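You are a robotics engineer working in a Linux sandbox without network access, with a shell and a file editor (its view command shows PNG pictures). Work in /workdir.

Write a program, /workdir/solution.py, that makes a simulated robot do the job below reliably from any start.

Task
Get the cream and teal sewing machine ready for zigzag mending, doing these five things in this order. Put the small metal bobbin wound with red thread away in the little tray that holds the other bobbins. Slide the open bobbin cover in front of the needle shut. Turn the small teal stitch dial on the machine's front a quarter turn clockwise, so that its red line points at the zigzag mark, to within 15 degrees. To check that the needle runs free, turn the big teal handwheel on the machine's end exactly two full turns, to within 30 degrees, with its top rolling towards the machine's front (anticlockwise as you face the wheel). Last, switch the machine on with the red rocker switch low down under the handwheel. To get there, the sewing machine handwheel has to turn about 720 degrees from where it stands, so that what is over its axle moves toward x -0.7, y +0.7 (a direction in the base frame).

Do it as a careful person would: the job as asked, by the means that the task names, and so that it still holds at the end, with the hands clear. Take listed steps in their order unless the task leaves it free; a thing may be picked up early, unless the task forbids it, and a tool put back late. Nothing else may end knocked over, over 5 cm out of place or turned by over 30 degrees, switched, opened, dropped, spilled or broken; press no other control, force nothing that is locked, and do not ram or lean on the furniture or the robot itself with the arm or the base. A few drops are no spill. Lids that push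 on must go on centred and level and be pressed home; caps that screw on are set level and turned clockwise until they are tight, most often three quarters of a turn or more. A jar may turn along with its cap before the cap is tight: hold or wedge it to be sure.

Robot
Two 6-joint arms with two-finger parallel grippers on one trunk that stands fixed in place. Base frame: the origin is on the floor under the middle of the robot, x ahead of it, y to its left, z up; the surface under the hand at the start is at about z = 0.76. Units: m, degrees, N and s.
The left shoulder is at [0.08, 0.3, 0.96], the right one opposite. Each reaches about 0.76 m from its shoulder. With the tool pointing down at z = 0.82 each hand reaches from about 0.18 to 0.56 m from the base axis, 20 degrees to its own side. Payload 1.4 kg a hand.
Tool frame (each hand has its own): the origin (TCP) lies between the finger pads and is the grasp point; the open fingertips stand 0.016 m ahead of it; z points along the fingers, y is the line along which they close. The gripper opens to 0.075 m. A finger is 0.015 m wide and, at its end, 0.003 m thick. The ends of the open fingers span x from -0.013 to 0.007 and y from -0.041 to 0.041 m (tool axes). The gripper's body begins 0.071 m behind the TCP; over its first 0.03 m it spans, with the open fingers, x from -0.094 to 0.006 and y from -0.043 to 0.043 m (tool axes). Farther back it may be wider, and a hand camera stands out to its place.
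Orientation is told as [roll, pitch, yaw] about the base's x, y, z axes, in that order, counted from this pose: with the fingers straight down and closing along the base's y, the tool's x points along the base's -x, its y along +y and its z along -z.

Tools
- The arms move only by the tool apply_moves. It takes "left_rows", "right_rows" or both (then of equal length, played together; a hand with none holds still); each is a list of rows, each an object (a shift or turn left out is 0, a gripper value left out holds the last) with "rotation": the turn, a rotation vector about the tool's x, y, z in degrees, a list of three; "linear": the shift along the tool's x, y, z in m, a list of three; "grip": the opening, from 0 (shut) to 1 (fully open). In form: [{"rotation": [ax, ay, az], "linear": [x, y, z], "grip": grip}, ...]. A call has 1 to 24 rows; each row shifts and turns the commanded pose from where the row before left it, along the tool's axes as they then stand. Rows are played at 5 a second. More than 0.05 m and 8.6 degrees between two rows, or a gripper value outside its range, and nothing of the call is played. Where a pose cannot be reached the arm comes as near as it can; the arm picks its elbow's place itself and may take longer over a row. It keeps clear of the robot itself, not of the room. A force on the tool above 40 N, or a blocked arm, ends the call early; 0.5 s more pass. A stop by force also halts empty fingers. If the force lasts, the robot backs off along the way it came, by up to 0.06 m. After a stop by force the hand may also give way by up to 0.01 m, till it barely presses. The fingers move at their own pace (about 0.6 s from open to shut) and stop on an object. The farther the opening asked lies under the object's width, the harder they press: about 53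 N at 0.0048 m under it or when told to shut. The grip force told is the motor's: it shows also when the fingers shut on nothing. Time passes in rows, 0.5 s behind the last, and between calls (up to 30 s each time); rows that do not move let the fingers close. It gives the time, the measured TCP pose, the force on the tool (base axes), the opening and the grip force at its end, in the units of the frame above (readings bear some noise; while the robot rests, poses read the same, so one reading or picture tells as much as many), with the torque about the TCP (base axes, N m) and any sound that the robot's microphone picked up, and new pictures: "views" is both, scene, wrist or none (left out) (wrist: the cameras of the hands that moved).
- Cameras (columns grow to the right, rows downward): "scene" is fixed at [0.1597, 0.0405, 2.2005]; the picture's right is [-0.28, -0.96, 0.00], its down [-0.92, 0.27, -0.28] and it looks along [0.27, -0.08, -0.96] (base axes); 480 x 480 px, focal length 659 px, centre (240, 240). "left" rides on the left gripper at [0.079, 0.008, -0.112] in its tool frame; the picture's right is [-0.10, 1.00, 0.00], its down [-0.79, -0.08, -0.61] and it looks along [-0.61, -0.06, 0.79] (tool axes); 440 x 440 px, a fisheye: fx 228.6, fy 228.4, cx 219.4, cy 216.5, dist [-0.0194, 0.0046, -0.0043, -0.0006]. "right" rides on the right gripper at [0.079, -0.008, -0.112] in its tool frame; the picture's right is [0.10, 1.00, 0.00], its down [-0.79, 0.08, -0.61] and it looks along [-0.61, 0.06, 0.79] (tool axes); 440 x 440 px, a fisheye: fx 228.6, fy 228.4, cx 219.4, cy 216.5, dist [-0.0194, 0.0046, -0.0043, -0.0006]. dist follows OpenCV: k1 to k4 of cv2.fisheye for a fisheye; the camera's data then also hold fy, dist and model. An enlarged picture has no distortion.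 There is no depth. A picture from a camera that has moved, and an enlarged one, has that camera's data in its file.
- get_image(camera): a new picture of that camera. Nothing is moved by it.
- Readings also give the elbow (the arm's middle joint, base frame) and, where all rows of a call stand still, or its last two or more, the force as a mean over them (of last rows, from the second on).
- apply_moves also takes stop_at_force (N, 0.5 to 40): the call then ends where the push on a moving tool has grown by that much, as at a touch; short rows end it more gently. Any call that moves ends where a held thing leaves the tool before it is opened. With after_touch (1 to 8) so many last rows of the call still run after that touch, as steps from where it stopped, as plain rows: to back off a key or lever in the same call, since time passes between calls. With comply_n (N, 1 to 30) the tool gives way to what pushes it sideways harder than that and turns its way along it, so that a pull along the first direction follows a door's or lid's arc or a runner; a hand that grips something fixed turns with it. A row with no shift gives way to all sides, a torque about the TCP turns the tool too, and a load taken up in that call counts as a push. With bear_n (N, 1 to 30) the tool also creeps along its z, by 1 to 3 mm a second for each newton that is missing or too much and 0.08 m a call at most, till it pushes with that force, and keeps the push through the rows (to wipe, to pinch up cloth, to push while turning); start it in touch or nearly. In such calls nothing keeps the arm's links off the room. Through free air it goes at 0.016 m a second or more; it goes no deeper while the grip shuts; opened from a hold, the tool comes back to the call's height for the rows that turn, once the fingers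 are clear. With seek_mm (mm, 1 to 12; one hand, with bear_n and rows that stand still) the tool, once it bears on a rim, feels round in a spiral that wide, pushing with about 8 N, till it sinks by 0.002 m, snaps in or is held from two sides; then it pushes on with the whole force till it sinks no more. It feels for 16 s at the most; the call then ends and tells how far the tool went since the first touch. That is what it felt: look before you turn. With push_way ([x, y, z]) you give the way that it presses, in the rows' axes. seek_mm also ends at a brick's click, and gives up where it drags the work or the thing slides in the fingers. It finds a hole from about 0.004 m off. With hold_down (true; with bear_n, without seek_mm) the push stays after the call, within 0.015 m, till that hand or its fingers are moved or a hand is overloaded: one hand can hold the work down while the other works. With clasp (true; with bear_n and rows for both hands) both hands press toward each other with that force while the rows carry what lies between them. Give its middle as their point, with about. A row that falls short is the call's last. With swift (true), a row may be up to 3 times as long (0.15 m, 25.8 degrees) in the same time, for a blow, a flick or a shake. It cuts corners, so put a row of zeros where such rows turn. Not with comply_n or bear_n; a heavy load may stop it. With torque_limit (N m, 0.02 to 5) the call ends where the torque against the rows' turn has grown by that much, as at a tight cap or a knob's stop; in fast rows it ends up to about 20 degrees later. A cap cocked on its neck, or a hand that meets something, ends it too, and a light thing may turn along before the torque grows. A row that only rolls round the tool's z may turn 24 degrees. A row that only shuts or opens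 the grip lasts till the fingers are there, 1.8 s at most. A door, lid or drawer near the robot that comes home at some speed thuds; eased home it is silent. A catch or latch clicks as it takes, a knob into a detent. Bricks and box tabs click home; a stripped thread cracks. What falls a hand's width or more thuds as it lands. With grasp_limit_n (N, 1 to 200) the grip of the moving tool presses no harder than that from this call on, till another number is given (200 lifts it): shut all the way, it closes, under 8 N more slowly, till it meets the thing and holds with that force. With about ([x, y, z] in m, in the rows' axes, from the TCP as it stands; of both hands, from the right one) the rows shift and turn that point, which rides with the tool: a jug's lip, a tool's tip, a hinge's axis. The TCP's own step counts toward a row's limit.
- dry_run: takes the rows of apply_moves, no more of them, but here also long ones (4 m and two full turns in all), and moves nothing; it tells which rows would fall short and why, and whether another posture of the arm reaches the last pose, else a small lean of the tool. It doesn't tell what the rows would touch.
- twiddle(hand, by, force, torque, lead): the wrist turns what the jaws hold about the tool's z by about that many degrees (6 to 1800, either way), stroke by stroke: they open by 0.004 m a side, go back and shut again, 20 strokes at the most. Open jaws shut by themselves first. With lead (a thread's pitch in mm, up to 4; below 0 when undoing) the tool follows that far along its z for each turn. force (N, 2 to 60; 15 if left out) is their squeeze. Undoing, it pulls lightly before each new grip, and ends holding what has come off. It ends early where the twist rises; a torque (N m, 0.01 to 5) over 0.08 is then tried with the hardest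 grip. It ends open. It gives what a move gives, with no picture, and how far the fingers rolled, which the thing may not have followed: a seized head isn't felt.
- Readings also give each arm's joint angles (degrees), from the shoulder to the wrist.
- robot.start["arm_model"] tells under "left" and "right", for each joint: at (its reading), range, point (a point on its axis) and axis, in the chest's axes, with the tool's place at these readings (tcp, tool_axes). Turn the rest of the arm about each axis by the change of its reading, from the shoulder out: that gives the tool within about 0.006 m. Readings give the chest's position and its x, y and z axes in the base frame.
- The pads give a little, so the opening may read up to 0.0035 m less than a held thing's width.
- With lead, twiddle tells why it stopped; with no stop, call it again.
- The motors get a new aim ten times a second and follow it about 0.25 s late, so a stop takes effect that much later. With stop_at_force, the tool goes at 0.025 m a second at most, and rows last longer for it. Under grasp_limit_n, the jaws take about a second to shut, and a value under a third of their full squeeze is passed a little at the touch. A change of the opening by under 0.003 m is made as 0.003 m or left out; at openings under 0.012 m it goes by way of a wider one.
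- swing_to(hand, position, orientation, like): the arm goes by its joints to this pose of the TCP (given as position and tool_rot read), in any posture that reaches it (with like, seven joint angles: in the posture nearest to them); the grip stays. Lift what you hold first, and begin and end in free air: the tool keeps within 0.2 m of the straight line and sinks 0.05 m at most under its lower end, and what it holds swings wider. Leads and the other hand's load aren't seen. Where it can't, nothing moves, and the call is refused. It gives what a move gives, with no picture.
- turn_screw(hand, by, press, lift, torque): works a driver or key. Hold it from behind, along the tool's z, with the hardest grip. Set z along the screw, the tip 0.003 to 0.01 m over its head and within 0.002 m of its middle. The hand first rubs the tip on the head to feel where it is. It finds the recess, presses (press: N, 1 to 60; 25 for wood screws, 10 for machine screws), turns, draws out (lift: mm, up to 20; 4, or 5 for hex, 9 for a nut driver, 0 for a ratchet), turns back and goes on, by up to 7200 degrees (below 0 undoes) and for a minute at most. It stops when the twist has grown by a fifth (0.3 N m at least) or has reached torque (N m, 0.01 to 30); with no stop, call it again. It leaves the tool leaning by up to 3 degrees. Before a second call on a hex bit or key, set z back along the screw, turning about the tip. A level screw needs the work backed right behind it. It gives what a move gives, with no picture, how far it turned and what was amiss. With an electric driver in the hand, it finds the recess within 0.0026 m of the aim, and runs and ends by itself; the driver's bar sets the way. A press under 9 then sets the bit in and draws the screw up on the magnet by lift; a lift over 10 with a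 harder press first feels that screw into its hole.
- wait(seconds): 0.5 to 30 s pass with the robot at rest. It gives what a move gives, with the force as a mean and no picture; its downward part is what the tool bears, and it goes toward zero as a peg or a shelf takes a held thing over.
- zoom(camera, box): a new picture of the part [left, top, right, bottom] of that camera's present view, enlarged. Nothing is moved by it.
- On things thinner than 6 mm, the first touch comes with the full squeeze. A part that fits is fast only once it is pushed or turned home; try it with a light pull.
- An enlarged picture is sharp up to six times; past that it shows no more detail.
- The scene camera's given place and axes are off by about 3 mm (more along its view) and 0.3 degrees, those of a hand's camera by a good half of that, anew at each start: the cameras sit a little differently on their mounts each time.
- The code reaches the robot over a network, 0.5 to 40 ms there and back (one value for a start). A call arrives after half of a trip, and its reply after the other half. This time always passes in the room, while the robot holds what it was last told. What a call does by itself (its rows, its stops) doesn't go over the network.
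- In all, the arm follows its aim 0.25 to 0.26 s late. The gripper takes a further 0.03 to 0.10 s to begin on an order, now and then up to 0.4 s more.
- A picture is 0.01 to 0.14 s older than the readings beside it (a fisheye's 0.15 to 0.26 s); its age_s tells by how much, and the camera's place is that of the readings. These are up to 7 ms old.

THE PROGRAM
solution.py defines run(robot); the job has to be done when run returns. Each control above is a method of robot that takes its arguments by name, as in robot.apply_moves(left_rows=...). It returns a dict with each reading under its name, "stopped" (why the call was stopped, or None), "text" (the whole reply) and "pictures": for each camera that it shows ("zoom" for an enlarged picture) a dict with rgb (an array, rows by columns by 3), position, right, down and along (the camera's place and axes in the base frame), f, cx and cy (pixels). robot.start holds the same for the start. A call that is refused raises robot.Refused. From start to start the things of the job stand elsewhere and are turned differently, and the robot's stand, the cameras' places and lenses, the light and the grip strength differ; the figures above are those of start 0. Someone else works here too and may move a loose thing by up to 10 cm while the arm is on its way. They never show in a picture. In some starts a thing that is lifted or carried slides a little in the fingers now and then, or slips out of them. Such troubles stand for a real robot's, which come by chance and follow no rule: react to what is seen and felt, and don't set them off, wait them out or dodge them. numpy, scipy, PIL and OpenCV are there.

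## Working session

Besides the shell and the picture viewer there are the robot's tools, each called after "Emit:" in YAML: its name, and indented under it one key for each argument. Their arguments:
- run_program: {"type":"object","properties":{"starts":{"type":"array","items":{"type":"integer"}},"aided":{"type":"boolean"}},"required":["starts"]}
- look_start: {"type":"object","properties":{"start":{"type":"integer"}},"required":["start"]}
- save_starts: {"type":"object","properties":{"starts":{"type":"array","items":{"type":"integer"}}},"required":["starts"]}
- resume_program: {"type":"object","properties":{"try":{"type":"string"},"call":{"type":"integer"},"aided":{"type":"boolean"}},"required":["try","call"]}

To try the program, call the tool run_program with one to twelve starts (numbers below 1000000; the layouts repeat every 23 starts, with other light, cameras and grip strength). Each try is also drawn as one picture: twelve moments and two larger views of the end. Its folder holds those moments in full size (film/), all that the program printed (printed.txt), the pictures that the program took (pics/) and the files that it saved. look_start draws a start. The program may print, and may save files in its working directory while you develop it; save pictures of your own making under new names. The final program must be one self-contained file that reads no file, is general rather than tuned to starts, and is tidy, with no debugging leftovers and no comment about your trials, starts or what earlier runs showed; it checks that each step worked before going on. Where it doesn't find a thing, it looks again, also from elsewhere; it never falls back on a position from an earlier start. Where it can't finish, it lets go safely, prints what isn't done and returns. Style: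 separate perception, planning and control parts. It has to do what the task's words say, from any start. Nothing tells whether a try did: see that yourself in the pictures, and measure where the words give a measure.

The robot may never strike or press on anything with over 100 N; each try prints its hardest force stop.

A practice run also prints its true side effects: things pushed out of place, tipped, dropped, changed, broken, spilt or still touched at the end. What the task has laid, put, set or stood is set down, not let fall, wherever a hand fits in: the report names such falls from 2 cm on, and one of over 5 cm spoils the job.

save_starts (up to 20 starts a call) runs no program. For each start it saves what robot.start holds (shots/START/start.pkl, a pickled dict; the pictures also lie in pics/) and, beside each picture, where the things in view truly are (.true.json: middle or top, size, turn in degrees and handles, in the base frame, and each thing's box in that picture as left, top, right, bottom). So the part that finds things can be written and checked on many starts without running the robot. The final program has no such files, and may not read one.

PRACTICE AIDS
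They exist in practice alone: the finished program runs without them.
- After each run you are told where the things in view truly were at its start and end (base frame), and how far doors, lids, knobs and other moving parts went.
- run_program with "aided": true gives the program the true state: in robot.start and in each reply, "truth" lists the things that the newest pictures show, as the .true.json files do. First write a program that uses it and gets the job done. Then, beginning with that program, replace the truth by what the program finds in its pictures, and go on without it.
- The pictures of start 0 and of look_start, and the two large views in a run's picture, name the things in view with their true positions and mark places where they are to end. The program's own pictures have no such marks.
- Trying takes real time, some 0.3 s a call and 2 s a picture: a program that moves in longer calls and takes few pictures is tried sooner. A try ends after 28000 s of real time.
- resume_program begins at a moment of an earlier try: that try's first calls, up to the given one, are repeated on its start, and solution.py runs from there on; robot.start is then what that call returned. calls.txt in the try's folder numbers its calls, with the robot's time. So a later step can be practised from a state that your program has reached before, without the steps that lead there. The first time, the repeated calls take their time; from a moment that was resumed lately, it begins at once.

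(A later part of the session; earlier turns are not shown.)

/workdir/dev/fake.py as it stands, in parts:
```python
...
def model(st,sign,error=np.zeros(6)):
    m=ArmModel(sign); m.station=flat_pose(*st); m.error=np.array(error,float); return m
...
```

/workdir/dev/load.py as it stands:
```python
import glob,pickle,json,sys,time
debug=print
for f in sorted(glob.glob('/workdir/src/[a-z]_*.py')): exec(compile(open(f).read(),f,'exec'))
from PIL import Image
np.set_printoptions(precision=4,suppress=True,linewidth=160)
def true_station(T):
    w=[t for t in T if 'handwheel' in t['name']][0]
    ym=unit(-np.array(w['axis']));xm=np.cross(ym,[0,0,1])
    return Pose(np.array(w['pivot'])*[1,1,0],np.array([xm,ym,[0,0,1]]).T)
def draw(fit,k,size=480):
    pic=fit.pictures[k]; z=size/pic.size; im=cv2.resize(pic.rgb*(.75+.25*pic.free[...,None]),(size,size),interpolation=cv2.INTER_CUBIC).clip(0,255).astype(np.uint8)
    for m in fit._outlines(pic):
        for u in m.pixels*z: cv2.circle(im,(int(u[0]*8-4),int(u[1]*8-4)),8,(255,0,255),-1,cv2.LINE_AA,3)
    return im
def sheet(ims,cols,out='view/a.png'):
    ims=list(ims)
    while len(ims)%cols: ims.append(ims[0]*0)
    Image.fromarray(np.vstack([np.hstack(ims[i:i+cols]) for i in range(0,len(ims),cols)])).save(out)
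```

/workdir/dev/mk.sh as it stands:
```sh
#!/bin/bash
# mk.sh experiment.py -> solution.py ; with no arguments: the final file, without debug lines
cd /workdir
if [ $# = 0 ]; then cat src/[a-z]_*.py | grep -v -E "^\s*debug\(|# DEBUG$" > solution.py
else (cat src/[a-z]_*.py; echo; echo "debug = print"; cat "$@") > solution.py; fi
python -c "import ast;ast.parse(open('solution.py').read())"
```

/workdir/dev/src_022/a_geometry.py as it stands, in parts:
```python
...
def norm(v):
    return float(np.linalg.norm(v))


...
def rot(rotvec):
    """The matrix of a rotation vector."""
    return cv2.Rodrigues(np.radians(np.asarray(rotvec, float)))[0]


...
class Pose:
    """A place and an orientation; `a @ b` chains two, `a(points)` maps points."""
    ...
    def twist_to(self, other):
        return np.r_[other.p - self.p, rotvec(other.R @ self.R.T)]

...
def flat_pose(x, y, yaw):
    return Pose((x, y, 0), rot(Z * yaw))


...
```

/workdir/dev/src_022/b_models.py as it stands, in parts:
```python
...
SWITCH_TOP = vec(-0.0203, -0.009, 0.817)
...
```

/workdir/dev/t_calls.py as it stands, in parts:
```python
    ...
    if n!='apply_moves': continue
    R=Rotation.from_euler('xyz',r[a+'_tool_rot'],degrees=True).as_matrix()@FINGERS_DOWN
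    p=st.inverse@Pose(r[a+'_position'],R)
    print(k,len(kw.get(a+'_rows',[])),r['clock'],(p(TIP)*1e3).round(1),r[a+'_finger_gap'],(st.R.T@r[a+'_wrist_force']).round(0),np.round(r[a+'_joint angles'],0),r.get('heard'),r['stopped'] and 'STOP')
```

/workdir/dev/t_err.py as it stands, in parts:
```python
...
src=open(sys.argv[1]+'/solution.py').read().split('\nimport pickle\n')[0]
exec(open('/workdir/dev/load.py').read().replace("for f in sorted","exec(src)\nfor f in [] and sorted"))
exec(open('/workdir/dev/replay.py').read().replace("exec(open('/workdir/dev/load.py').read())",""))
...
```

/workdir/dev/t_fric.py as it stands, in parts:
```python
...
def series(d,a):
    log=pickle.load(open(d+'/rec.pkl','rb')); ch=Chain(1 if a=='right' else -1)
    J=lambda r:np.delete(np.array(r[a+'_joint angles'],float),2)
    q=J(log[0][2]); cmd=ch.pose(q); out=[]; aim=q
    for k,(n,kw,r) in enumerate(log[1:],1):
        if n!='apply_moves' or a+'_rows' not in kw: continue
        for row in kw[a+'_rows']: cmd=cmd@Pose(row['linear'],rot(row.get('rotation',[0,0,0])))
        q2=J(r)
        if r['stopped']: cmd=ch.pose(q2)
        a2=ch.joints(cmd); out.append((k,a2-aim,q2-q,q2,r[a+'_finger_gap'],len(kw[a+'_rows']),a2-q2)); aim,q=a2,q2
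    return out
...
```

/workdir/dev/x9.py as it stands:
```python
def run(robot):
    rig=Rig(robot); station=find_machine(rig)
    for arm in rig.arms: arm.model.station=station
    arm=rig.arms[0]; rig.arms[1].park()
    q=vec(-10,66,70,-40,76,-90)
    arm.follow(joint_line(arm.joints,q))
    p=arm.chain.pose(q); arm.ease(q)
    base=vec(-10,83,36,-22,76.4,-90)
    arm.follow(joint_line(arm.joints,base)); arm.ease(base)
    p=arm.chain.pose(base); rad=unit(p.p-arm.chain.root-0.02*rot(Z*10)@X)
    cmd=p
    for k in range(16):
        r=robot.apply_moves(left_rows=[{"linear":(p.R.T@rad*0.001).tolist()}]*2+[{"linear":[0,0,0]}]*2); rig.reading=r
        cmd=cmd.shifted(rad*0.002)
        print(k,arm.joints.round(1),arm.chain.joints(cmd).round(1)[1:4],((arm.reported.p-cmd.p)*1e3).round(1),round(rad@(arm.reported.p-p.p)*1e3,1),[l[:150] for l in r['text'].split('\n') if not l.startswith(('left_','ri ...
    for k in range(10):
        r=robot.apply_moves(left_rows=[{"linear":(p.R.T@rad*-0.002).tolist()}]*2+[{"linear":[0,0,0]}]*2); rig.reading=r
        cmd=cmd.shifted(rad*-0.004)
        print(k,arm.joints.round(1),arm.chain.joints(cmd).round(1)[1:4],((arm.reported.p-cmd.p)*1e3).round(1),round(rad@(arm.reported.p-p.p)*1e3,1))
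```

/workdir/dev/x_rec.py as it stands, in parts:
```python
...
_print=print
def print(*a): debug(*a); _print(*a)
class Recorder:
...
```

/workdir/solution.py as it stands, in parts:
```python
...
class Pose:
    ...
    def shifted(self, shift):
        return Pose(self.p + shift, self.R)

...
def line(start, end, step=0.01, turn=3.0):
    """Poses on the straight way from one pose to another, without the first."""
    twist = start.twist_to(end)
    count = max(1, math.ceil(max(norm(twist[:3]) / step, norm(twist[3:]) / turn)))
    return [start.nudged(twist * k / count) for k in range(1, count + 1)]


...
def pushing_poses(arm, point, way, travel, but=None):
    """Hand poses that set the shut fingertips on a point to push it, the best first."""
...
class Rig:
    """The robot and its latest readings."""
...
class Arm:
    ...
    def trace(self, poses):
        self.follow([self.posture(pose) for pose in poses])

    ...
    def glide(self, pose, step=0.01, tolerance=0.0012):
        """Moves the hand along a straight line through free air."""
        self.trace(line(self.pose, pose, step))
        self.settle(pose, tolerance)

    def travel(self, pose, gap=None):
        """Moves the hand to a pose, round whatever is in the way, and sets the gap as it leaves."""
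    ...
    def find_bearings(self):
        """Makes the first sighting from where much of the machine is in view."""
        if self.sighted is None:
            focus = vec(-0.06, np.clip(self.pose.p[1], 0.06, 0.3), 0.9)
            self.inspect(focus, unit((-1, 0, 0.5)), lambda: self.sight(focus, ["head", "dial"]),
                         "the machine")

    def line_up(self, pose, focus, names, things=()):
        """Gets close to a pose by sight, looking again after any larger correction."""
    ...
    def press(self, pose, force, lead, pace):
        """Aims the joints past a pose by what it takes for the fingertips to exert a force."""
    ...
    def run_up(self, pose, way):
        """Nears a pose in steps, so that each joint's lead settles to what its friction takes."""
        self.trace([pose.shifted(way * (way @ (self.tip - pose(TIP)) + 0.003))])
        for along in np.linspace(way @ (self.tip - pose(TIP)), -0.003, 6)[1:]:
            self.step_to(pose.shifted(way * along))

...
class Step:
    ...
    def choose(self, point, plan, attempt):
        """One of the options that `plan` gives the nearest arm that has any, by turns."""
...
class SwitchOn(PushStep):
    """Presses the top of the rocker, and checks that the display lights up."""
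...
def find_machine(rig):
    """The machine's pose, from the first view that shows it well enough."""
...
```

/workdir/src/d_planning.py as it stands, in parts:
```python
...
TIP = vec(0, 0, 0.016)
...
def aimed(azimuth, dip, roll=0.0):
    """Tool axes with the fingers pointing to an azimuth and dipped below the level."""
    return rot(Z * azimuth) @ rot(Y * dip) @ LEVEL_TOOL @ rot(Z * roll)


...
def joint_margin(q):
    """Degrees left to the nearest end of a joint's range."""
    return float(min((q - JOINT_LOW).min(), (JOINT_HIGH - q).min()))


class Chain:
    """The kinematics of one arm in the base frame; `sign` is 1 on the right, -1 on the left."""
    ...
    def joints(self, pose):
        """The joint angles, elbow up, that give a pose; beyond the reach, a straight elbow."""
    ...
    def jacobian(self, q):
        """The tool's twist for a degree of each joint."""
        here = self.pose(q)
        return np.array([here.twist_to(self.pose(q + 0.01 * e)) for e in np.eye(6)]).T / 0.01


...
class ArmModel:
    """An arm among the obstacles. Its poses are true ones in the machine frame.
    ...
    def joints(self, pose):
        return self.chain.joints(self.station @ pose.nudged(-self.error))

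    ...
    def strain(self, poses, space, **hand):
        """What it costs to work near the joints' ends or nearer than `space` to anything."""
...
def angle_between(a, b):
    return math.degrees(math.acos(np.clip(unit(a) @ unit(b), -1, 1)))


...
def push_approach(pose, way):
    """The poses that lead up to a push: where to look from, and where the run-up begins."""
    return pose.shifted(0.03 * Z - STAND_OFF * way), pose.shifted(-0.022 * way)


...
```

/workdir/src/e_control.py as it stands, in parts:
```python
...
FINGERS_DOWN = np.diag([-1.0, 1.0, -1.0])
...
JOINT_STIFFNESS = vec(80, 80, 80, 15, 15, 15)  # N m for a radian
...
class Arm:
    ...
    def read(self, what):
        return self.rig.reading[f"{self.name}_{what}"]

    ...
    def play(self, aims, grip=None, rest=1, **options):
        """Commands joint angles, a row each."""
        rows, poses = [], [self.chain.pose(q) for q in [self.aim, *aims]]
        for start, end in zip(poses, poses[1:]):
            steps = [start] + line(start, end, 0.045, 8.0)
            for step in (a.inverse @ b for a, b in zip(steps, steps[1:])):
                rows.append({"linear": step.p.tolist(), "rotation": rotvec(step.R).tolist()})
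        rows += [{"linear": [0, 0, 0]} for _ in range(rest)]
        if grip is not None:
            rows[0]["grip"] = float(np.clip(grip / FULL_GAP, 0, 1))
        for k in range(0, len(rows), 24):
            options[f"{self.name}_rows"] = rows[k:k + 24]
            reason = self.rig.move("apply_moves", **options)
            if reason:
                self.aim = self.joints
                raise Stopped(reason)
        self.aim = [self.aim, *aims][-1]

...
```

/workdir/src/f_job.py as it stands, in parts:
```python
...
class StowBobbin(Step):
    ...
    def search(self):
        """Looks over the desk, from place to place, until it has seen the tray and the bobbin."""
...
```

```bash
cd /workdir && cat > dev/t_block.py <<'EOF'
exec(open('/workdir/dev/load.py').read())
import re
np.set_printoptions(precision=1)
def rep(r,s): return Pose(r[s+'_position'],Rotation.from_euler('xyz',r[s+'_tool_rot'],degrees=True).as_matrix()@FINGERS_DOWN)
for f in sorted(glob.glob('/workdir/runs/*/rec.pkl')):
    if int(f.split('runs/')[1][:3])<10: continue
    log=pickle.load(open(f,'rb')); cmd={s:rep(log[0][2],s) for s in('left','right')}; best=[];stops=[]; prev=log[0][2]
    ch={'left':Chain(-1),'right':Chain(1)}
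    for c,(n,k,r) in enumerate(log):
        if n!='apply_moves': continue
        for s in cmd:
            rows=k.get(s+'_rows')
            if not rows: continue
            m=re.search(r'row (\d+)',r['stopped'] or ''); rows=rows[:int(m[1])] if m else rows
            for w in rows: cmd[s]=cmd[s]@Pose(w.get('linear',(0,0,0)),rot(w.get('rotation',(0,0,0))))
            src=prev if r['stopped'] else r
            t=rep(src,s).twist_to(cmd[s]); dq=ch[s].joints(cmd[s])-np.delete(src[s+'_joint angles'],2)
            e=(round(norm(t[:3])*1e3),round(norm(t[3:]),1),c,dq.round(1))
            if r['stopped']:
                if 'blocked' in r['stopped']: stops.append((e,r['stopped'][8:70]))
                cmd[s]=rep(r,s)
            else: best.append(e)
        prev=r
    if best: print(f.split('/')[3],'maxpos',max(best,key=lambda e:e[0]),'maxang',max(best,key=lambda e:e[1])[:3])
    for s in stops: print('    STOP',s)
EOF
python dev/t_block.py 2>&1 | sed 's/array//g' | cut -c1-170
```

```text
010_start21 maxpos (6, 1.1, 1, ([-0.2, -0.9, -0.1, -0. , -0. , -0.2])) maxang (6, 1.1, 1)
010_start9 maxpos (10, 0.5, 7, ([ 0.2, -1.3,  0.5,  0.4,  0.4,  0.3])) maxang (7, 1.0, 8)
011_start21 maxpos (13, 1.2, 13, ([-0.2, -1.4,  0.7, -1.5, -0.4,  1.1])) maxang (5, 2.9, 103)
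011_start9 maxpos (17, 1.4, 15, ([ 0.1, -1.3, -0.4,  0.4,  0.4, -0.2])) maxang (8, 3.4, 124)
012_start21 maxpos (46, 7.1, 80, ([ 3.2,  0.2, -0.5, -1.6, -4.3,  1. ])) maxang (46, 7.1, 80)
013_start1 maxpos (6, 1.0, 1, ([ 0.1, -0.7, -0.5,  0.3,  0.1,  0. ])) maxang (6, 1.1, 2)
013_start2 maxpos (9, 1.0, 46, ([ 0.2, -0.9, -0.5,  0.6,  0.1,  0.3])) maxang (8, 1.1, 2)
013_start4 maxpos (12, 1.1, 55, ([-0.2, -0.6, -0.9,  0.7, -0.3, -0.3])) maxang (10, 1.4, 26)
014_start1 maxpos (147, 23.6, 307, ([  9.7,  -0.2,  -1.7,  -7.9, -13.9,   4.6])) maxang (147, 23.6, 307)
    STOP ((161, 25.8, 308, ([ 10.7,  -0.2,  -2. ,  -8.5, -15. ,   4.9])), 'in row 6 (right hand): the arm was blocked (hand on something ')
    STOP ((153, 22.9, 349, ([ 11. ,   1.1,  -3.7,  -4.5, -12.3,   2.9])), 'in row 4 (right hand): the arm was blocked (hand on something ')
    STOP ((149, 21.8, 388, ([ 10.5,   1.6,  -3.8,  -6.7, -12.4,   4.1])), 'in row 5 (right hand): the arm was blocked (hand on something ')
    STOP ((148, 20.9, 428, ([ 10.9,   1.3,  -3.3,  -5.3, -11.3,   2.9])), 'in row 3 (right hand): the arm was blocked (hand on something ')
    STOP ((139, 19.0, 469, ([  9.8,   1.2,  -2.7,  -7. , -11.7,   4.5])), 'in row 6 (right hand): the arm was blocked (hand on something ')
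    STOP ((142, 19.6, 510, ([ 10.1,   1.7,  -4.4,  -4.1, -12. ,   3.1])), 'in row 6 (right hand): the arm was blocked (hand on something ')
015_start1 maxpos (74, 12.1, 128, ([ 4.9,  0.5, -1.4, -3.3, -7.2,  2.4])) maxang (74, 12.1, 128)
015_start3 maxpos (51, 9.4, 136, ([ 1.7,  0.5, -2.6, -5.2, -3.7,  1.6])) maxang (51, 9.4, 136)
016_start25 maxpos (111, 15.3, 395, ([ 7.5,  0.7, -0.2, -4.2, -8.6,  3.2])) maxang (111, 15.3, 395)
016_start26 maxpos (91, 17.3, 495, ([ 2.9, -0.6, -3.2, -9. , -8.2,  2.7])) maxang (91, 17.3, 495)
016_start32 maxpos (62, 9.1, 560, ([ 3.5,  0.4, -1. , -1.2, -5.7,  1. ])) maxang (62, 9.1, 560)
017_start23 maxpos (7, 1.1, 1, ([-0.2, -0.9, -0.6,  0.5,  0. , -0.2])) maxang (6, 1.3, 2)
017_start28 maxpos (84, 15.9, 368, ([ 2.8, -0.6, -2.1, -9.4, -6.9,  2.4])) maxang (84, 15.9, 368)
017_start30 maxpos (117, 18.0, 339, ([  7.3,   0.5,  -1.4,  -6.1, -10.3,   3.1])) maxang (117, 18.0, 339)
    STOP ((134, 20.3, 340, ([  8.5,   0.5,  -1.8,  -6.5, -11.3,   3.5])), 'in row 7 (right hand): the arm was blocked (hand on something ')
017_start31 maxpos (126, 20.2, 411, ([  8.9,   0.1,  -1.6,  -1.8, -12.6,   3.7])) maxang (126, 20.2, 411)
017_start35 maxpos (97, 13.8, 506, ([ 5.8,  1.2, -1.7, -1.4, -8.2,  2.5])) maxang (97, 13.8, 506)
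017_start43 maxpos (143, 22.6, 366, ([  9.2,  -0.2,  -1.9,  -6.5, -13. ,   4.1])) maxang (143, 22.6, 366)
018_start46 maxpos (98, 19.2, 453, ([ 3.2, -0.6, -3.8, -9.5, -9.4,  3.2])) maxang (98, 19.2, 453)
018_start50 maxpos (83, 16.2, 420, ([ 2.9, -0.5, -3.3, -7.7, -8.1,  2.6])) maxang (83, 16.2, 420)
018_start51 maxpos (46, 8.6, 422, ([ 1.6, -0.1, -1.5, -5.1, -3.6,  1.4])) maxang (46, 8.6, 422)
018_start55 maxpos (52, 7.7, 602, ([ 3.1,  0.7, -0.4, -0.7, -4.8,  0.9])) maxang (52, 7.7, 602)
018_start57 maxpos (46, 9.2, 392, ([ 1.6, -0.2, -1.1, -5.5, -4.2,  1.6])) maxang (46, 9.2, 392)
018_start66 maxpos (79, 12.8, 436, ([ 5.2,  0.7, -1.2, -3.9, -7.4,  2.2])) maxang (79, 12.8, 436)
019_start53 maxpos (64, 9.6, 463, ([ 4. ,  1.1, -2. , -2.8, -5.4,  1.8])) maxang (64, 9.6, 463)
019_start58 maxpos (93, 12.9, 769, ([ 5.5,  0.9,  0.6, -0.6, -7.7,  2.8])) maxang (93, 12.9, 769)
019_start69 maxpos (68, 13.2, 442, ([ 2. , -0.4, -2.9, -6.4, -6.5,  2.2])) maxang (68, 13.2, 442)
019_start72 maxpos (136, 25.4, 472, ([  4.2,  -1.4,  -4. , -14.4, -10.9,   3.8])) maxang (136, 25.4, 472)
    STOP ((164, 30.1, 473, ([  5.3,  -1.7,  -5.3, -16.5, -12.7,   4.4])), 'in row 10 (right hand): the arm was blocked (hand on something')
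019_start84 maxpos (83, 15.4, 451, ([ 2.5, -0.1, -3.6, -8.1, -6.7,  2.4])) maxang (83, 15.4, 451)
020_start1 maxpos (8, 1.0, 110, ([-0. , -1. , -0.3,  0.4, -0. , -0.1])) maxang (7, 1.2, 55)
020_start57 maxpos (15, 1.6, 56, ([ 0.1, -1.4,  0.3, -0.4, -0.1, -0.1])) maxang (15, 1.6, 56)
020_start58 maxpos (11, 1.2, 67, ([-0. , -1.1, -0.5,  0.5, -0.2, -0. ])) maxang (9, 1.5, 21)
020_start72 maxpos (17, 1.4, 97, ([ 0.2, -1.5, -0.2,  0.4,  0.2,  0.2])) maxang (14, 1.9, 39)
021_start46 maxpos (14, 1.5, 152, ([ 0.2, -1. , -0.7,  0.3,  0. , -0.1])) maxang (13, 1.7, 132)
021_start72 maxpos (34, 4.2, 375, ([-0.2,  1.7,  1.3,  1.1,  0.2,  0. ])) maxang (31, 4.4, 374)
021_start84 maxpos (47, 12.2, 234, ([-0. ,  6. , -8.7, 14.8, -2.1,  0.6])) maxang (47, 12.2, 234)
022_start51 maxpos (17, 1.6, 154, ([ 0.1, -1.4, -0.1,  0. ,  0.2, -0.1])) maxang (16, 1.7, 100)
022_start72 maxpos (16, 1.7, 46, ([ 0.1, -1.2, -0.3, -0.1, -0. ,  0.1])) maxang (16, 1.7, 46)
022_start84 maxpos (16, 1.7, 90, ([ 0.1, -2. ,  1.3, -1. , -0. ,  0. ])) maxang (16, 1.7, 90)
024_start171 maxpos (82, 11.1, 312, ([ 5.5,  0.7,  0.3, -3.8, -6. ,  2.1])) maxang (82, 11.1, 312)
024_start220 maxpos (55, 7.6, 310, ([ 3.9,  1.3, -1.3, -0.8, -4.2,  1.3])) maxang (55, 7.6, 310)
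024_start685 maxpos (58, 8.5, 529, ([ 3.3, -0.1, -0.1, -0.5, -5.4,  1. ])) maxang (58, 8.5, 529)
026_start2322 maxpos (120, 17.1, 451, ([ 8.2,  0.5, -0.7, -3. , -9.6,  3.1])) maxang (120, 17.1, 451)
    STOP ((136, 19.2, 452, ([  9.4,   0.5,  -0.9,  -3.2, -10.6,   3.5])), 'in row 6 (right hand): the arm was blocked (hand on something ')
026_start870 maxpos (30, 3.9, 258, ([-0.1,  1.4,  0.4,  2. , -0.5, -0.1])) maxang (29, 4.2, 115)
    STOP ((21, 3.1, 120, ([-1.3, -6.1,  7.8,  1.7, -1.4, -0.9])), 'in row 3 (left hand): the arm was blocked; the commanded pose ')
    STOP ((59, 1.2, 335, ([ -3.2, -25.1,  46.2, -19.9,  -3.2,  -0.8])), 'in row 7 (left hand): the arm was blocked; the commanded pose ')
027_start870 maxpos (28, 1.7, 24, ([-0. ,  2.9, -3.7,  2.5, -0.1,  0.1])) maxang (28, 1.9, 25)
```

```bash
cd /workdir && cat > dev/t_block2.py <<'EOF'
exec(open('/workdir/dev/load.py').read())
import re
def rep(r,s): return Pose(r[s+'_position'],Rotation.from_euler('xyz',r[s+'_tool_rot'],degrees=True).as_matrix()@FINGERS_DOWN)
out=[]
for f in sorted(glob.glob('/workdir/runs/*/rec.pkl')):
    if int(f.split('runs/')[1][:3])<12: continue
    log=pickle.load(open(f,'rb')); cmd={s:rep(log[0][2],s) for s in('left','right')}; prev=log[0][2]
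    for c,(n,k,r) in enumerate(log):
        if n!='apply_moves': continue
        for s in cmd:
            rows=k.get(s+'_rows')
            if not rows: continue
            m=re.search(r'row (\d+)',r['stopped'] or ''); rows=rows[:int(m[1])] if m else rows
            c0=cmd[s]
            for w in rows: cmd[s]=cmd[s]@Pose(w.get('linear',(0,0,0)),rot(w.get('rotation',(0,0,0))))
            e0=norm(c0.p-rep(prev,s).p); e1=norm(cmd[s].p-rep(prev if r['stopped'] else r,s).p)
            bl='blocked' in (r['stopped'] or '')
            if (e1>e0 and e0>0.03) or bl: out.append((round((e1-e0)*1e3,1),round(e1*1e3),round(norm(cmd[s].p-c0.p)*1e3,1),len(rows),len(k[s+'_rows']),'STOP' if bl else '',f.split('/')[3],c))
            if r['stopped']: cmd[s]=rep(r,s)
        prev=r
for o in sorted(out,reverse=True)[:45]: print(*o)
print([o for o in out if o[5] and o not in sorted(out,reverse=True)[:45]])
EOF
python dev/t_block2.py
```

```text
29.8 59 70.8 7 7 STOP 026_start870 335
28.5 164 28.9 10 10 STOP 019_start72 473
23.8 136 25.2 9 9  019_start72 472
20.0 112 21.6 8 8  019_start72 471
19.7 143 21.0 8 8  017_start43 366
18.0 123 19.3 7 7  017_start43 365
17.5 134 17.6 7 7 STOP 017_start30 340
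17.2 111 19.0 7 7  017_start31 410
16.8 98 19.3 7 7  018_start46 453
16.8 86 18.5 7 7  017_start30 397
16.5 84 18.5 7 7  017_start28 368
16.2 81 17.1 7 7  018_start46 452
16.1 75 16.8 7 7  016_start26 494
16.0 76 16.9 7 7  019_start72 469
15.9 136 16.0 6 6 STOP 026_start2322 452
15.9 92 16.6 6 6  019_start72 470
15.8 91 19.6 7 7  016_start26 495
15.6 89 17.1 7 7  017_start43 363
15.5 105 16.7 6 6  017_start43 364
15.5 68 16.2 7 7  019_start84 450
15.4 46 18.9 4 4  012_start21 80
15.2 126 17.7 7 7  017_start31 411
15.0 80 16.7 7 7  017_start31 408
15.0 68 16.0 7 7  017_start28 367
14.9 142 15.0 6 6 STOP 014_start1 510
14.8 139 15.0 6 6 STOP 014_start1 469
14.8 83 18.6 7 7  019_start84 451
14.7 149 14.9 5 6 STOP 014_start1 388
14.7 111 16.8 6 6  016_start25 395
14.6 161 14.8 6 6 STOP 014_start1 308
14.6 153 14.7 4 6 STOP 014_start1 349
14.4 117 15.9 6 6  017_start30 339
14.4 102 15.8 6 6  017_start30 338
14.2 80 14.4 4 6  019_start58 129
14.2 65 14.9 6 6  018_start46 451
14.1 69 15.4 6 6  016_start25 392
14.0 120 14.8 6 6  014_start1 305
14.0 79 16.8 7 7  018_start66 436
13.9 124 15.0 6 6  014_start1 468
13.9 94 15.5 6 6  026_start2322 449
13.9 79 14.8 6 6  014_start1 302
13.9 71 15.3 6 6  018_start50 419
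13.9 51 14.9 6 6  014_start1 300
13.8 120 15.4 6 6  026_start2322 451
13.8 114 15.0 6 6  014_start1 508
[(10.9, 148, 11.1, 3, 6, 'STOP', '014_start1', 428), (1.2, 21, 32.4, 3, 3, 'STOP', '026_start870', 120)]
```

```bash
cd /workdir && python - <<'EOF'
import pickle,json,glob
log=pickle.load(open('runs/026_start2322/rec.pkl','rb'))
seen=set()
for n,k,r in log:
    for t in r.get('truth') or []:
        if ('switch' in t['name'] or 'cover' in t['name']) and t['name'] not in seen: seen.add(t['name']); print(json.dumps(t)[:700])
EOF
python - <<'EOF'
exec(open('/workdir/dev/load.py').read())
import re
np.set_printoptions(precision=1)
def rep(r,s): return Pose(r[s+'_position'],Rotation.from_euler('xyz',r[s+'_tool_rot'],degrees=True).as_matrix()@FINGERS_DOWN)
for f in sorted(glob.glob('/workdir/runs/*/rec.pkl')):
    if int(f.split('runs/')[1][:3])<16: continue
    L=open(f.replace('rec.pkl','log.txt')).read().split('\n')
    cs=[i for i,l in enumerate(L) if 'HEARD' in l and 'click' in l and ' N ' in L[i+1]]
    if not cs: continue
    log=pickle.load(open(f,'rb')); i=cs[-1]; c=int(L[i].split()[0]); n=int(f.split('start')[1].split('/')[0])
    r=log[c-1][2]; yaw=-45 if n%23 in(0,4,3,5,6,11,15,17,19) else 0
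    R=rot(Z*-yaw)@rep(r,'right').R; e=R@X*np.sign(R[2,0])
    print(f.split('/')[3],'L',n%23,'lean %.0f upright %.0f slant %.0f'%(np.degrees(np.arcsin(e[1])),np.degrees(np.arccos(e[2])),angle_between(R@Z,Y)),'|',L[i-1].strip(),'|',L[i+1].split('N')[1],'| F',rot(Z*-yaw)@r['right_mean force'])
EOF
```

```text
{"name": "sewing machine bobbin cover", "centre": [0.593, 0.24, 0.837], "handles": [[0.574, 0.24, 0.834]], "moves": "slides", "axis": [-1.0, 0.0, 0.0], "now": 0.042, "shut_open": [0.0, 0.042]}
{"name": "sewing machine power switch", "centre": [0.7, -0.104, 0.805], "handles": [[0.7, -0.107, 0.794]], "moves": "turns", "axis": [-1.0, 0.0, 0.0], "pivot": [0.7, -0.104, 0.805], "now": -7.0, "shut_open": [-7.0, 7.0]}Traceback (most recent call last):
  File "<stdin>", line 7, in <module>
FileNotFoundError: [Errno 2] No such file or directory: '/workdir/runs/016_start25/log.txt'
```

```bash
cd /workdir && cat > dev/t_sw.py <<'EOF'
exec(open('/workdir/dev/load.py').read())
import re,os
np.set_printoptions(precision=1)
def rep(r,s): return Pose(r[s+'_position'],Rotation.from_euler('xyz',r[s+'_tool_rot'],degrees=True).as_matrix()@FINGERS_DOWN)
for f in sorted(glob.glob('/workdir/runs/*/log.txt')):
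    if int(f.split('runs/')[1][:3])<int(sys.argv[1]): continue
    L=open(f).read().split('\n')
    cs=[i for i,l in enumerate(L) if 'HEARD' in l and 'click' in l and ' N ' in L[i+1]]
    if not cs: continue
    log=pickle.load(open(f.replace('log.txt','rec.pkl'),'rb')); i=cs[-1]; c=int(L[i].split()[0]); n=int(f.split('start')[1].split('/')[0])
    r=log[c-1][2]; yaw=-45 if n%23 in(0,4,3,5,6,11,15,17,19) else 0
    R=rot(Z*-yaw)@rep(r,'right').R; e=R@X*np.sign(R[2,0])
    print(f.split('/')[3],'L',n%23,'lean %.0f upright %.0f slant %.0f'%(np.degrees(np.arcsin(e[1])),np.degrees(np.arccos(e[2])),angle_between(R@Z,Y)),'|',L[i-1].split('N')[-1],'|',L[i+1].split('N')[1],'| F',rot(Z*-yaw)@r['right_mean force'])
EOF
python dev/t_sw.py 16
```

```text
017_start28 L 5 lean -2 upright 38 slant 53 |  11.1 [-1.4  3.3 -0.9] |  14.0 [-1.4  4.8  0.6] | F [ -2.6 -15.7   2.5]
017_start30 L 7 lean -6 upright 36 slant 49 |  14.9 [-0.6 12.  -0.8] |  16.9 [-0.3 14.1  0.1] | F [ -6.  -17.4   3.3]
017_start31 L 8 lean -5 upright 41 slant 50 |  19.0 [-0.4  8.   0.1] |  21.9 [ 0.4 10.3  0.9] | F [ -2.1 -19.6   1. ]
017_start35 L 12 lean -16 upright 34 slant 63 |  10.6 [0.8 9.2 0.7] |  11.9 [ 0.2 11.8  1.3] | F [ -7.5 -13.3   3.1]
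017_start43 L 20 lean -4 upright 35 slant 53 |  6.8 [1.9 4.7 0.7] |  9.0 [2.  7.2 1.9] | F [-3.9 -9.3  2.3]
018_start46 L 0 lean -6 upright 37 slant 53 |  14.9 [ 0.   2.7 -1.9] |  18.2 [-0.3  4.5 -0.3] | F [ -3.5 -19.2   2.3]
018_start50 L 4 lean -8 upright 38 slant 50 |  13.8 [-0.6  4.9 -2.7] |  16.3 [-0.7  6.8 -1.6] | F [ -3.5 -18.3   1.8]
018_start51 L 5 lean -2 upright 38 slant 53 |  5.5 [ 0.3 -0.  -0.7] |  7.5 [-0.3  2.   0.5] | F [-1.3 -7.9  1.5]
018_start55 L 9 lean -29 upright 45 slant 62 |  4.7 [ 1.3  3.4 -0.6] |  6.4 [1.2 6.5 0.3] | F [-0.1 -5.1  1.5]
018_start57 L 11 lean -6 upright 39 slant 51 |  6.5 [-1.   2.5 -0.5] |  8.5 [-1.5  5.1  0.8] | F [ -2.1 -10.    2.2]
018_start66 L 20 lean -4 upright 36 slant 53 |  10.4 [ 0.5  6.9 -0.1] |  13.1 [0.9 9.8 1.3] | F [ -7.4 -14.2   2.9]
019_start53 L 7 lean -6 upright 37 slant 49 |  8.2 [-2.2  5.7 -3.3] |  9.9 [-2.6  8.3 -2.5] | F [ -3.6 -10.4   1.3]
019_start58 L 12 lean -9 upright 33 slant 55 |  9.8 [ 4.1  9.9 -2.1] |  11.5 [ 2.8 13.  -1. ] | F [-11.4 -12.    0.7]
019_start69 L 0 lean -6 upright 37 slant 53 |  10.0 [-0.2  3.8 -2.4] |  12.5 [-0.2  5.5 -0.9] | F [ -0.9 -11.6   1. ]
019_start72 L 3 lean -2 upright 38 slant 52 |  473 STOP 473 stopped in row 10 (right hand): the arm was blocked (hand on something outside); the commanded pose is now the measured one |  27.6 [ -5.7  -2.2 -10.1] | F [ -1.9 -24.4   1.1]
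019_start84 L 15 lean -3 upright 40 slant 53 |  11.2 [-1.5  3.1 -0.9] |  14.1 [-2.5  5.7  1.5] | F [ -1.7 -14.1   0.9]
024_start171 L 10 lean -7 upright 41 slant 50 |  9.6 [-0.7  4.5  1.6] |  11.4 [-0.3  7.7  2.6] | F [ -3.3 -11.9   2.4]
024_start220 L 13 lean -7 upright 42 slant 49 |  6.3 [-1.   2.1 -0.7] |  8.0 [-0.2  4.6 -0.4] | F [-1.5 -7.9  1.8]
024_start685 L 18 lean -31 upright 50 slant 63 |  5.6 [1.8 2.4 0.1] |  7.3 [1.4 6.2 0.9] | F [-4.  -6.8  1.4]
026_start2322 L 22 lean -3 upright 31 slant 51 |  12.2 [-0.7 10.4  2.2] |  14.2 [-0.3 13.7  3.7] | F [  3.4 -13.2   1.2]
```

```bash
cd /workdir && cat > dev/t_swp.py <<'EOF'
exec(open('/workdir/dev/load.py').read())
np.set_printoptions(precision=2)
ST=[(0.58,-0.226,-45),(0.651,-0.156,-45),(0.62,0,0),(0.72,-0.05,0),(0.67,0.05,0),(0.67,-0.15,0),(0.77,-0.05,0),(0.72,0,0),(0.72,-0.1,0)]
way=Y
for st in ST:
    arm=ArmModel(1); arm.station=flat_pose(*st); rows=[]
    for t in itertools.product(range(25,156,5),range(0,51,5),range(-105,106,5)):
        R=aimed(*t); slant=angle_between(way,R@Z)
        if slant>66: continue
        pose=Pose(SWITCH_TOP+Z*0.002-R@TIP,R)
        if joint_margin(arm.joints(pose))<4: continue
        c=arm.strain([*push_approach(pose,way),pose],0.025,gap=0,tips=False)
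        if not np.isfinite(c): continue
        e=R@X*np.sign(R[2,0]+1e-9); q=arm.joints(pose); J=arm.chain.jacobian(q); f=arm.station.R@way
        tq=np.degrees(J[:3].T@f)+J[3:].T@np.cross(arm.chain.pose(q).R@TIP,f); lead=np.degrees(tq/JOINT_STIFFNESS)
        rows.append((slant+c,t,round(slant),round(c),round(np.degrees(np.arcsin(e[1]))),round(np.degrees(np.arccos(e[2]))),lead,round(q[2])))
    rows.sort(key=lambda r:r[0]); print(st,len(rows))
    for name,ok in(('any',lambda r:True),('lean>=3',lambda r:3<=r[4]<=20 and r[5]<60),('flat',lambda r:r[5]>70)):
        b=[r for r in rows if ok(r)][:1]
        for r in b: print('   ',name,'cost %.0f'%r[0],r[1],'slant',r[2],'strain',r[3],'lean',r[4],'upright',r[5],r[6],'elbow',r[7])
EOF
time python dev/t_swp.py
```

```text
(0.58, -0.226, -45) 568
    any cost 56 (50, 30, 35) slant 48 strain 7 lean -3 upright 45 [ 0.21 -0.08 -0.21 -0.48 -0.38  0.13] elbow 128
    lean>=3 cost 69 (45, 30, 20) slant 52 strain 16 lean 5 upright 36 [ 0.21 -0.08 -0.22 -0.52 -0.42  0.13] elbow 127
    flat cost 64 (65, 30, -95) slant 38 strain 25 lean -22 upright 86 [ 0.21 -0.08 -0.21 -0.4  -0.45 -0.08] elbow 134
(0.651, -0.156, -45) 604
    any cost 56 (50, 30, 35) slant 48 strain 7 lean -3 upright 45 [ 0.21 -0.09 -0.21 -0.53 -0.35  0.13] elbow 104
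    lean>=3 cost 69 (45, 30, 20) slant 52 strain 16 lean 5 upright 36 [ 0.21 -0.09 -0.21 -0.56 -0.4   0.13] elbow 102
    flat cost 64 (60, 25, -105) slant 38 strain 25 lean -23 upright 76 [ 0.21 -0.09 -0.2  -0.34 -0.47 -0.08] elbow 112
(0.62, 0, 0) 367
    any cost 56 (50, 30, 35) slant 48 strain 7 lean -3 upright 45 [ 0.39 -0.03 -0.07 -0.21 -0.47  0.13] elbow 86
    lean>=3 cost 69 (45, 30, 20) slant 52 strain 16 lean 5 upright 36 [ 0.39 -0.04 -0.08 -0.24 -0.52  0.13] elbow 90
    flat cost 72 (60, 50, 60) slant 56 strain 15 lean -6 upright 71 [ 0.39 -0.03 -0.06 -0.28 -0.5   0.14] elbow 42
(0.72, -0.05, 0) 170
    any cost 57 (45, 25, 30) slant 50 strain 7 lean -5 upright 38 [ 0.46 -0.02 -0.04 -0.12 -0.5   0.13] elbow 58
    lean>=3 cost 69 (45, 30, 20) slant 52 strain 17 lean 5 upright 36 [ 0.46 -0.02 -0.04 -0.15 -0.54  0.13] elbow 51
    flat cost 126 (60, 30, -80) slant 41 strain 84 lean 35 upright 81 [ 0.46 -0.02 -0.04 -0.13 -0.57 -0.06] elbow 66
(0.67, 0.05, 0) 238
    any cost 56 (50, 30, 35) slant 48 strain 7 lean -3 upright 45 [ 0.42 -0.04 -0.07 -0.24 -0.46  0.13] elbow 56
    lean>=3 cost 69 (45, 30, 20) slant 52 strain 16 lean 5 upright 36 [ 0.42 -0.04 -0.08 -0.27 -0.51  0.13] elbow 61
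    flat cost 92 (70, 35, -75) slant 40 strain 53 lean 28 upright 78 [ 0.42 -0.04 -0.07 -0.26 -0.52 -0.07] elbow 59
(0.67, -0.15, 0) 283
    any cost 56 (50, 30, 35) slant 48 strain 7 lean -3 upright 45 [ 0.42 -0.   -0.01 -0.02 -0.51  0.13] elbow 75
    lean>=3 cost 69 (45, 30, 20) slant 52 strain 16 lean 5 upright 36 [ 0.42 -0.01 -0.01 -0.04 -0.56  0.13] elbow 82
    flat cost 106 (45, 50, 60) slant 63 strain 43 lean -20 upright 71 [ 0.42 -0.01 -0.01 -0.07 -0.58  0.14] elbow 48
(0.77, -0.05, 0) 44
    any cost 92 (35, 25, 20) slant 59 strain 34 lean -3 upright 32 [ 0.49 -0.02 -0.03 -0.14 -0.57  0.14] elbow 33
    lean>=3 cost 131 (35, 25, 10) slant 59 strain 73 lean 6 upright 27 [ 0.49 -0.03 -0.04 -0.14 -0.59  0.14] elbow 36
    flat cost 130 (25, 10, 75) slant 65 strain 65 lean -59 upright 75 [ 0.49 -0.02 -0.03 -0.05 -0.57  0.05] elbow 59
(0.72, 0, 0) 147
    any cost 58 (45, 25, 30) slant 50 strain 8 lean -5 upright 38 [ 0.46 -0.03 -0.05 -0.16 -0.49  0.13] elbow 50
    lean>=3 cost 74 (40, 25, 15) slant 54 strain 20 lean 4 upright 29 [ 0.46 -0.03 -0.06 -0.19 -0.55  0.14] elbow 57
    flat cost 112 (60, 30, -80) slant 41 strain 71 lean 35 upright 81 [ 0.46 -0.03 -0.06 -0.18 -0.56 -0.06] elbow 59
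(0.72, -0.1, 0) 177
    any cost 57 (45, 30, 30) slant 52 strain 4 lean -3 upright 41 [ 0.46 -0.01 -0.02 -0.09 -0.53  0.13] elbow 55
    lean>=3 cost 69 (45, 30, 20) slant 52 strain 16 lean 5 upright 36 [ 0.46 -0.02 -0.03 -0.1  -0.55  0.13] elbow 57
    flat cost 130 (25, 10, 75) slant 65 strain 65 lean -59 upright 75 [ 0.46 -0.02 -0.03 -0.03 -0.57  0.05] elbow 85
real	0m34.305s
user	0m34.338s
sys	0m0.068s
```

```bash
cd /workdir && cat > dev/x9.py <<'EOF'

def run(robot):
    rig=Rig(robot); station=find_machine(rig)
    for arm in rig.arms: arm.model.station=station
    step=SwitchOn(rig); point=SWITCH_TOP-Z*0.014+Y*0.003
    pose=step.choose(point,lambda m: pushing_poses(m,point,Y,0),0); arm=step.arm; arm.find_bearings()
    stand_off,start=push_approach(pose,Y)
    arm.travel(stand_off,0); arm.line_up(stand_off,point,['switch'])
    for pace in (0.3,0.8,1.5,3.0):
        arm.glide(start,tolerance=0.006); arm.line_up(start,point,['switch'])
        arm.run_up(pose,Y); lead=arm.aim-arm.joints
        for f in (0,5,10,15):
            arm.press(pose,Y*f,lead,0.3)
        print('at 15',arm.read('mean force'),((arm.tip-pose(TIP))*1e3).round(1),(arm.aim-arm.joints).round(1))
        try:
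            arm.press(pose,Y*30,lead,pace); print('pace',pace,'ok',end=' ')
        except Stopped as s: print('pace',pace,str(s)[:50],'of',len(robot.log[-1][1]['right_rows']),end=' ')
        print(rig.reading.get('right_mean force'),((arm.tip-pose(TIP))*1e3).round(1),(arm.aim-arm.joints).round(1))
        with contextlib.suppress(Stopped): arm.press(pose.shifted(Y*-0.008),Y*0.0,0.0,1.0)
        arm.trace(line(arm.pose,start))
EOF
dev/mk.sh dev/x9.py dev/x_rec.py; sed -i 's/^def print(\*a): debug(\*a); _print(\*a)/def print(*a,**k): debug(*a); _print(*a,**k)/' solution.py dev/x_rec.py
```

```text
(no output)
```

Emit:
run_program:
  starts: [2322]
  aided: true

```text
start 2322: the program ran to its end; ended at 90 s after 56 calls; force stops 0; side effects: sewer switch is still touched; picture: runs/028_start2322/film.png
truly, at the start (base frame, m): bobbin middle [0.494, 0.183, 0.766], turned 67.0 degrees; bobbin tray top [0.47, 0.27, 0.763], turned 180.0 degrees; sewing machine bobbin cover middle [0.593, 0.24, 0.837], slid to 0.042 (shut 0.0, open 0.042); sewing machine stitch dial middle [0.64, -0.043, 0.96], turned to 0.0 degrees (shut 0.0, open 180.0); sewing machine handwheel middle [0.72, -0.112, 1.0], turned to -0.0 degrees (shut 0.0, open 360.0); sewing machine power switch middle [0.7, -0.104, 0.805], turned to -7.0 degrees (shut -7.0, open 7.0); thread spool middle [0.462, -0.27, 0.786], turned -180.0 degrees; bobbin middle [0.419, 0.29, 0.77], turned 90.0 degrees; bobbin middle [0.419, 0.25, 0.77], turned 90.0 degrees; bobbin middle [0.453, 0.29, 0.77], turned 90.0 degrees; bobbin tray middle [0.47, 0.27, 0.766], turned 180.0 degrees; bobbin middle [0.487, 0.29, 0.77], turned 90.0 degrees; thread spool middle [0.482, -0.22, 0.786], turned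 -180.0 degrees; bobbin middle [0.487, 0.25, 0.77], turned 90.0 degrees; bobbin middle [0.521, 0.29, 0.77], turned 90.0 degrees; thread spool middle [0.462, -0.17, 0.786], turned -180.0 degrees
truly, at the end (base frame, m): bobbin middle [0.494, 0.183, 0.766], turned 67.0 degrees; bobbin tray top [0.47, 0.27, 0.763], turned 180.0 degrees; sewing machine bobbin cover middle [0.593, 0.24, 0.837], slid to 0.042 (shut 0.0, open 0.042); sewing machine stitch dial middle [0.64, -0.043, 0.96], turned to 0.0 degrees (shut 0.0, open 180.0); sewing machine handwheel middle [0.72, -0.112, 1.0], turned to 0.0 degrees (shut 0.0, open 360.0); sewing machine power switch middle [0.7, -0.104, 0.805], turned to -7.0 degrees (shut -7.0, open 7.0); folded jeans middle [0.794, -0.284, 0.78], turned -85.0 degrees; folded top middle [0.799, -0.282, 0.836], turned -84.0 degrees; folded shirt middle [0.798, -0.288, 0.813], turned -83.0 degrees; sewing machine cord middle [0.894, -0.125, 0.788]; pin cushion middle [0.602, -0.308, 0.78]; sewing machine middle [0.72, 0.11, 0.915], turned -90.0 degrees; sewing desk right top drawer middle [0.565, -0.18, 0.623], slid to 0.0 (shut 0.0, open 0.343); thread spool middle [0.482, -0.22, 0.786], turned -180.0 degrees; thread spool middle [0.462, -0.17, 0.786], turned -180.0 degrees; sewing machine plug middle [0.939, -0.17, 0.89], turned -90.0 degrees
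truly, parts that move: sewing machine bobbin cover slides from 0 (shut) to 42 (open) mm: 42 at the start, 42 to 42 on the way, 42 at the end; sewing machine stitch dial turns from 0 (shut) to 180 (open) degrees: 0 at the start, 0 to 0 on the way, 0 at the end; sewing machine handwheel turns from 0 (shut) to 360 (open) degrees: -0 at the start, -0 to -0 on the way, 0 at the end; sewing machine power switch turns from -7 (shut) to 7 (open) degrees: -7 at the start, -7 to -7 on the way, -7 at the end; sewing machine speed slider slides from 0 (shut) to 50 (open) mm: 0 at the start, 0 to 0 on the way, 0 at the end; sewing machine start button slides from 0 (shut) to 2 (open) mm: -0 at the start, -0 to -0 on the way, -0 at the end; sewing machine needle bar slides from 0 (shut) to 11 (open) mm: 0 at the start, 0 to 0 on the way, 0 at the end; sewing machine presser foot slides from 0 (shut) to 12 (open) mm: 12 at the start, 12 to 12 on the way, 12 at the end
at 15 [-5.92, -15.62, 2.81] [0.2 8.8 0.6] [ 6.4  0.5 -0.5 -1.7 -9.   2.4]
STOP 31 stopped in row 19 (right hand): the arm was blocked (hand on something outside); the commanded pose is now the measured one
pace 0.3 stopped in row 19 (right hand): the arm was blocke of 24 None [ 1.3  0.7 -4.4] [0. 0. 0. 0. 0. 0.]
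STOP 56 stopped in row 11 (right hand): the arm was blocked (hand on something outside); the commanded pose is now the measured one
Traceback (most recent call last):
  File "solution.py", line 1754, in run
    try: main(rec)
         ~~~~^^^^^
  File "solution.py", line 1719, in run
    arm.press(pose,Y*f,lead,0.3)
    ~~~~~~~~~^^^^^^^^^^^^^^^^^^^
  File "solution.py", line 1280, in press
    self.play(joint_line(self.aim, aim, pace), rest=2)
    ~~~~~~~~~^^^^^^^^^^^^^^^^^^^^^^^^^^^^^^^^^^^^^^^^^
  File "solution.py", line 1142, in play
    raise Stopped(reason)
<run_path>.Stopped: stopped in row 11 (right hand): the arm was blocked (hand on something outside); the commanded pose is now the measured one
```

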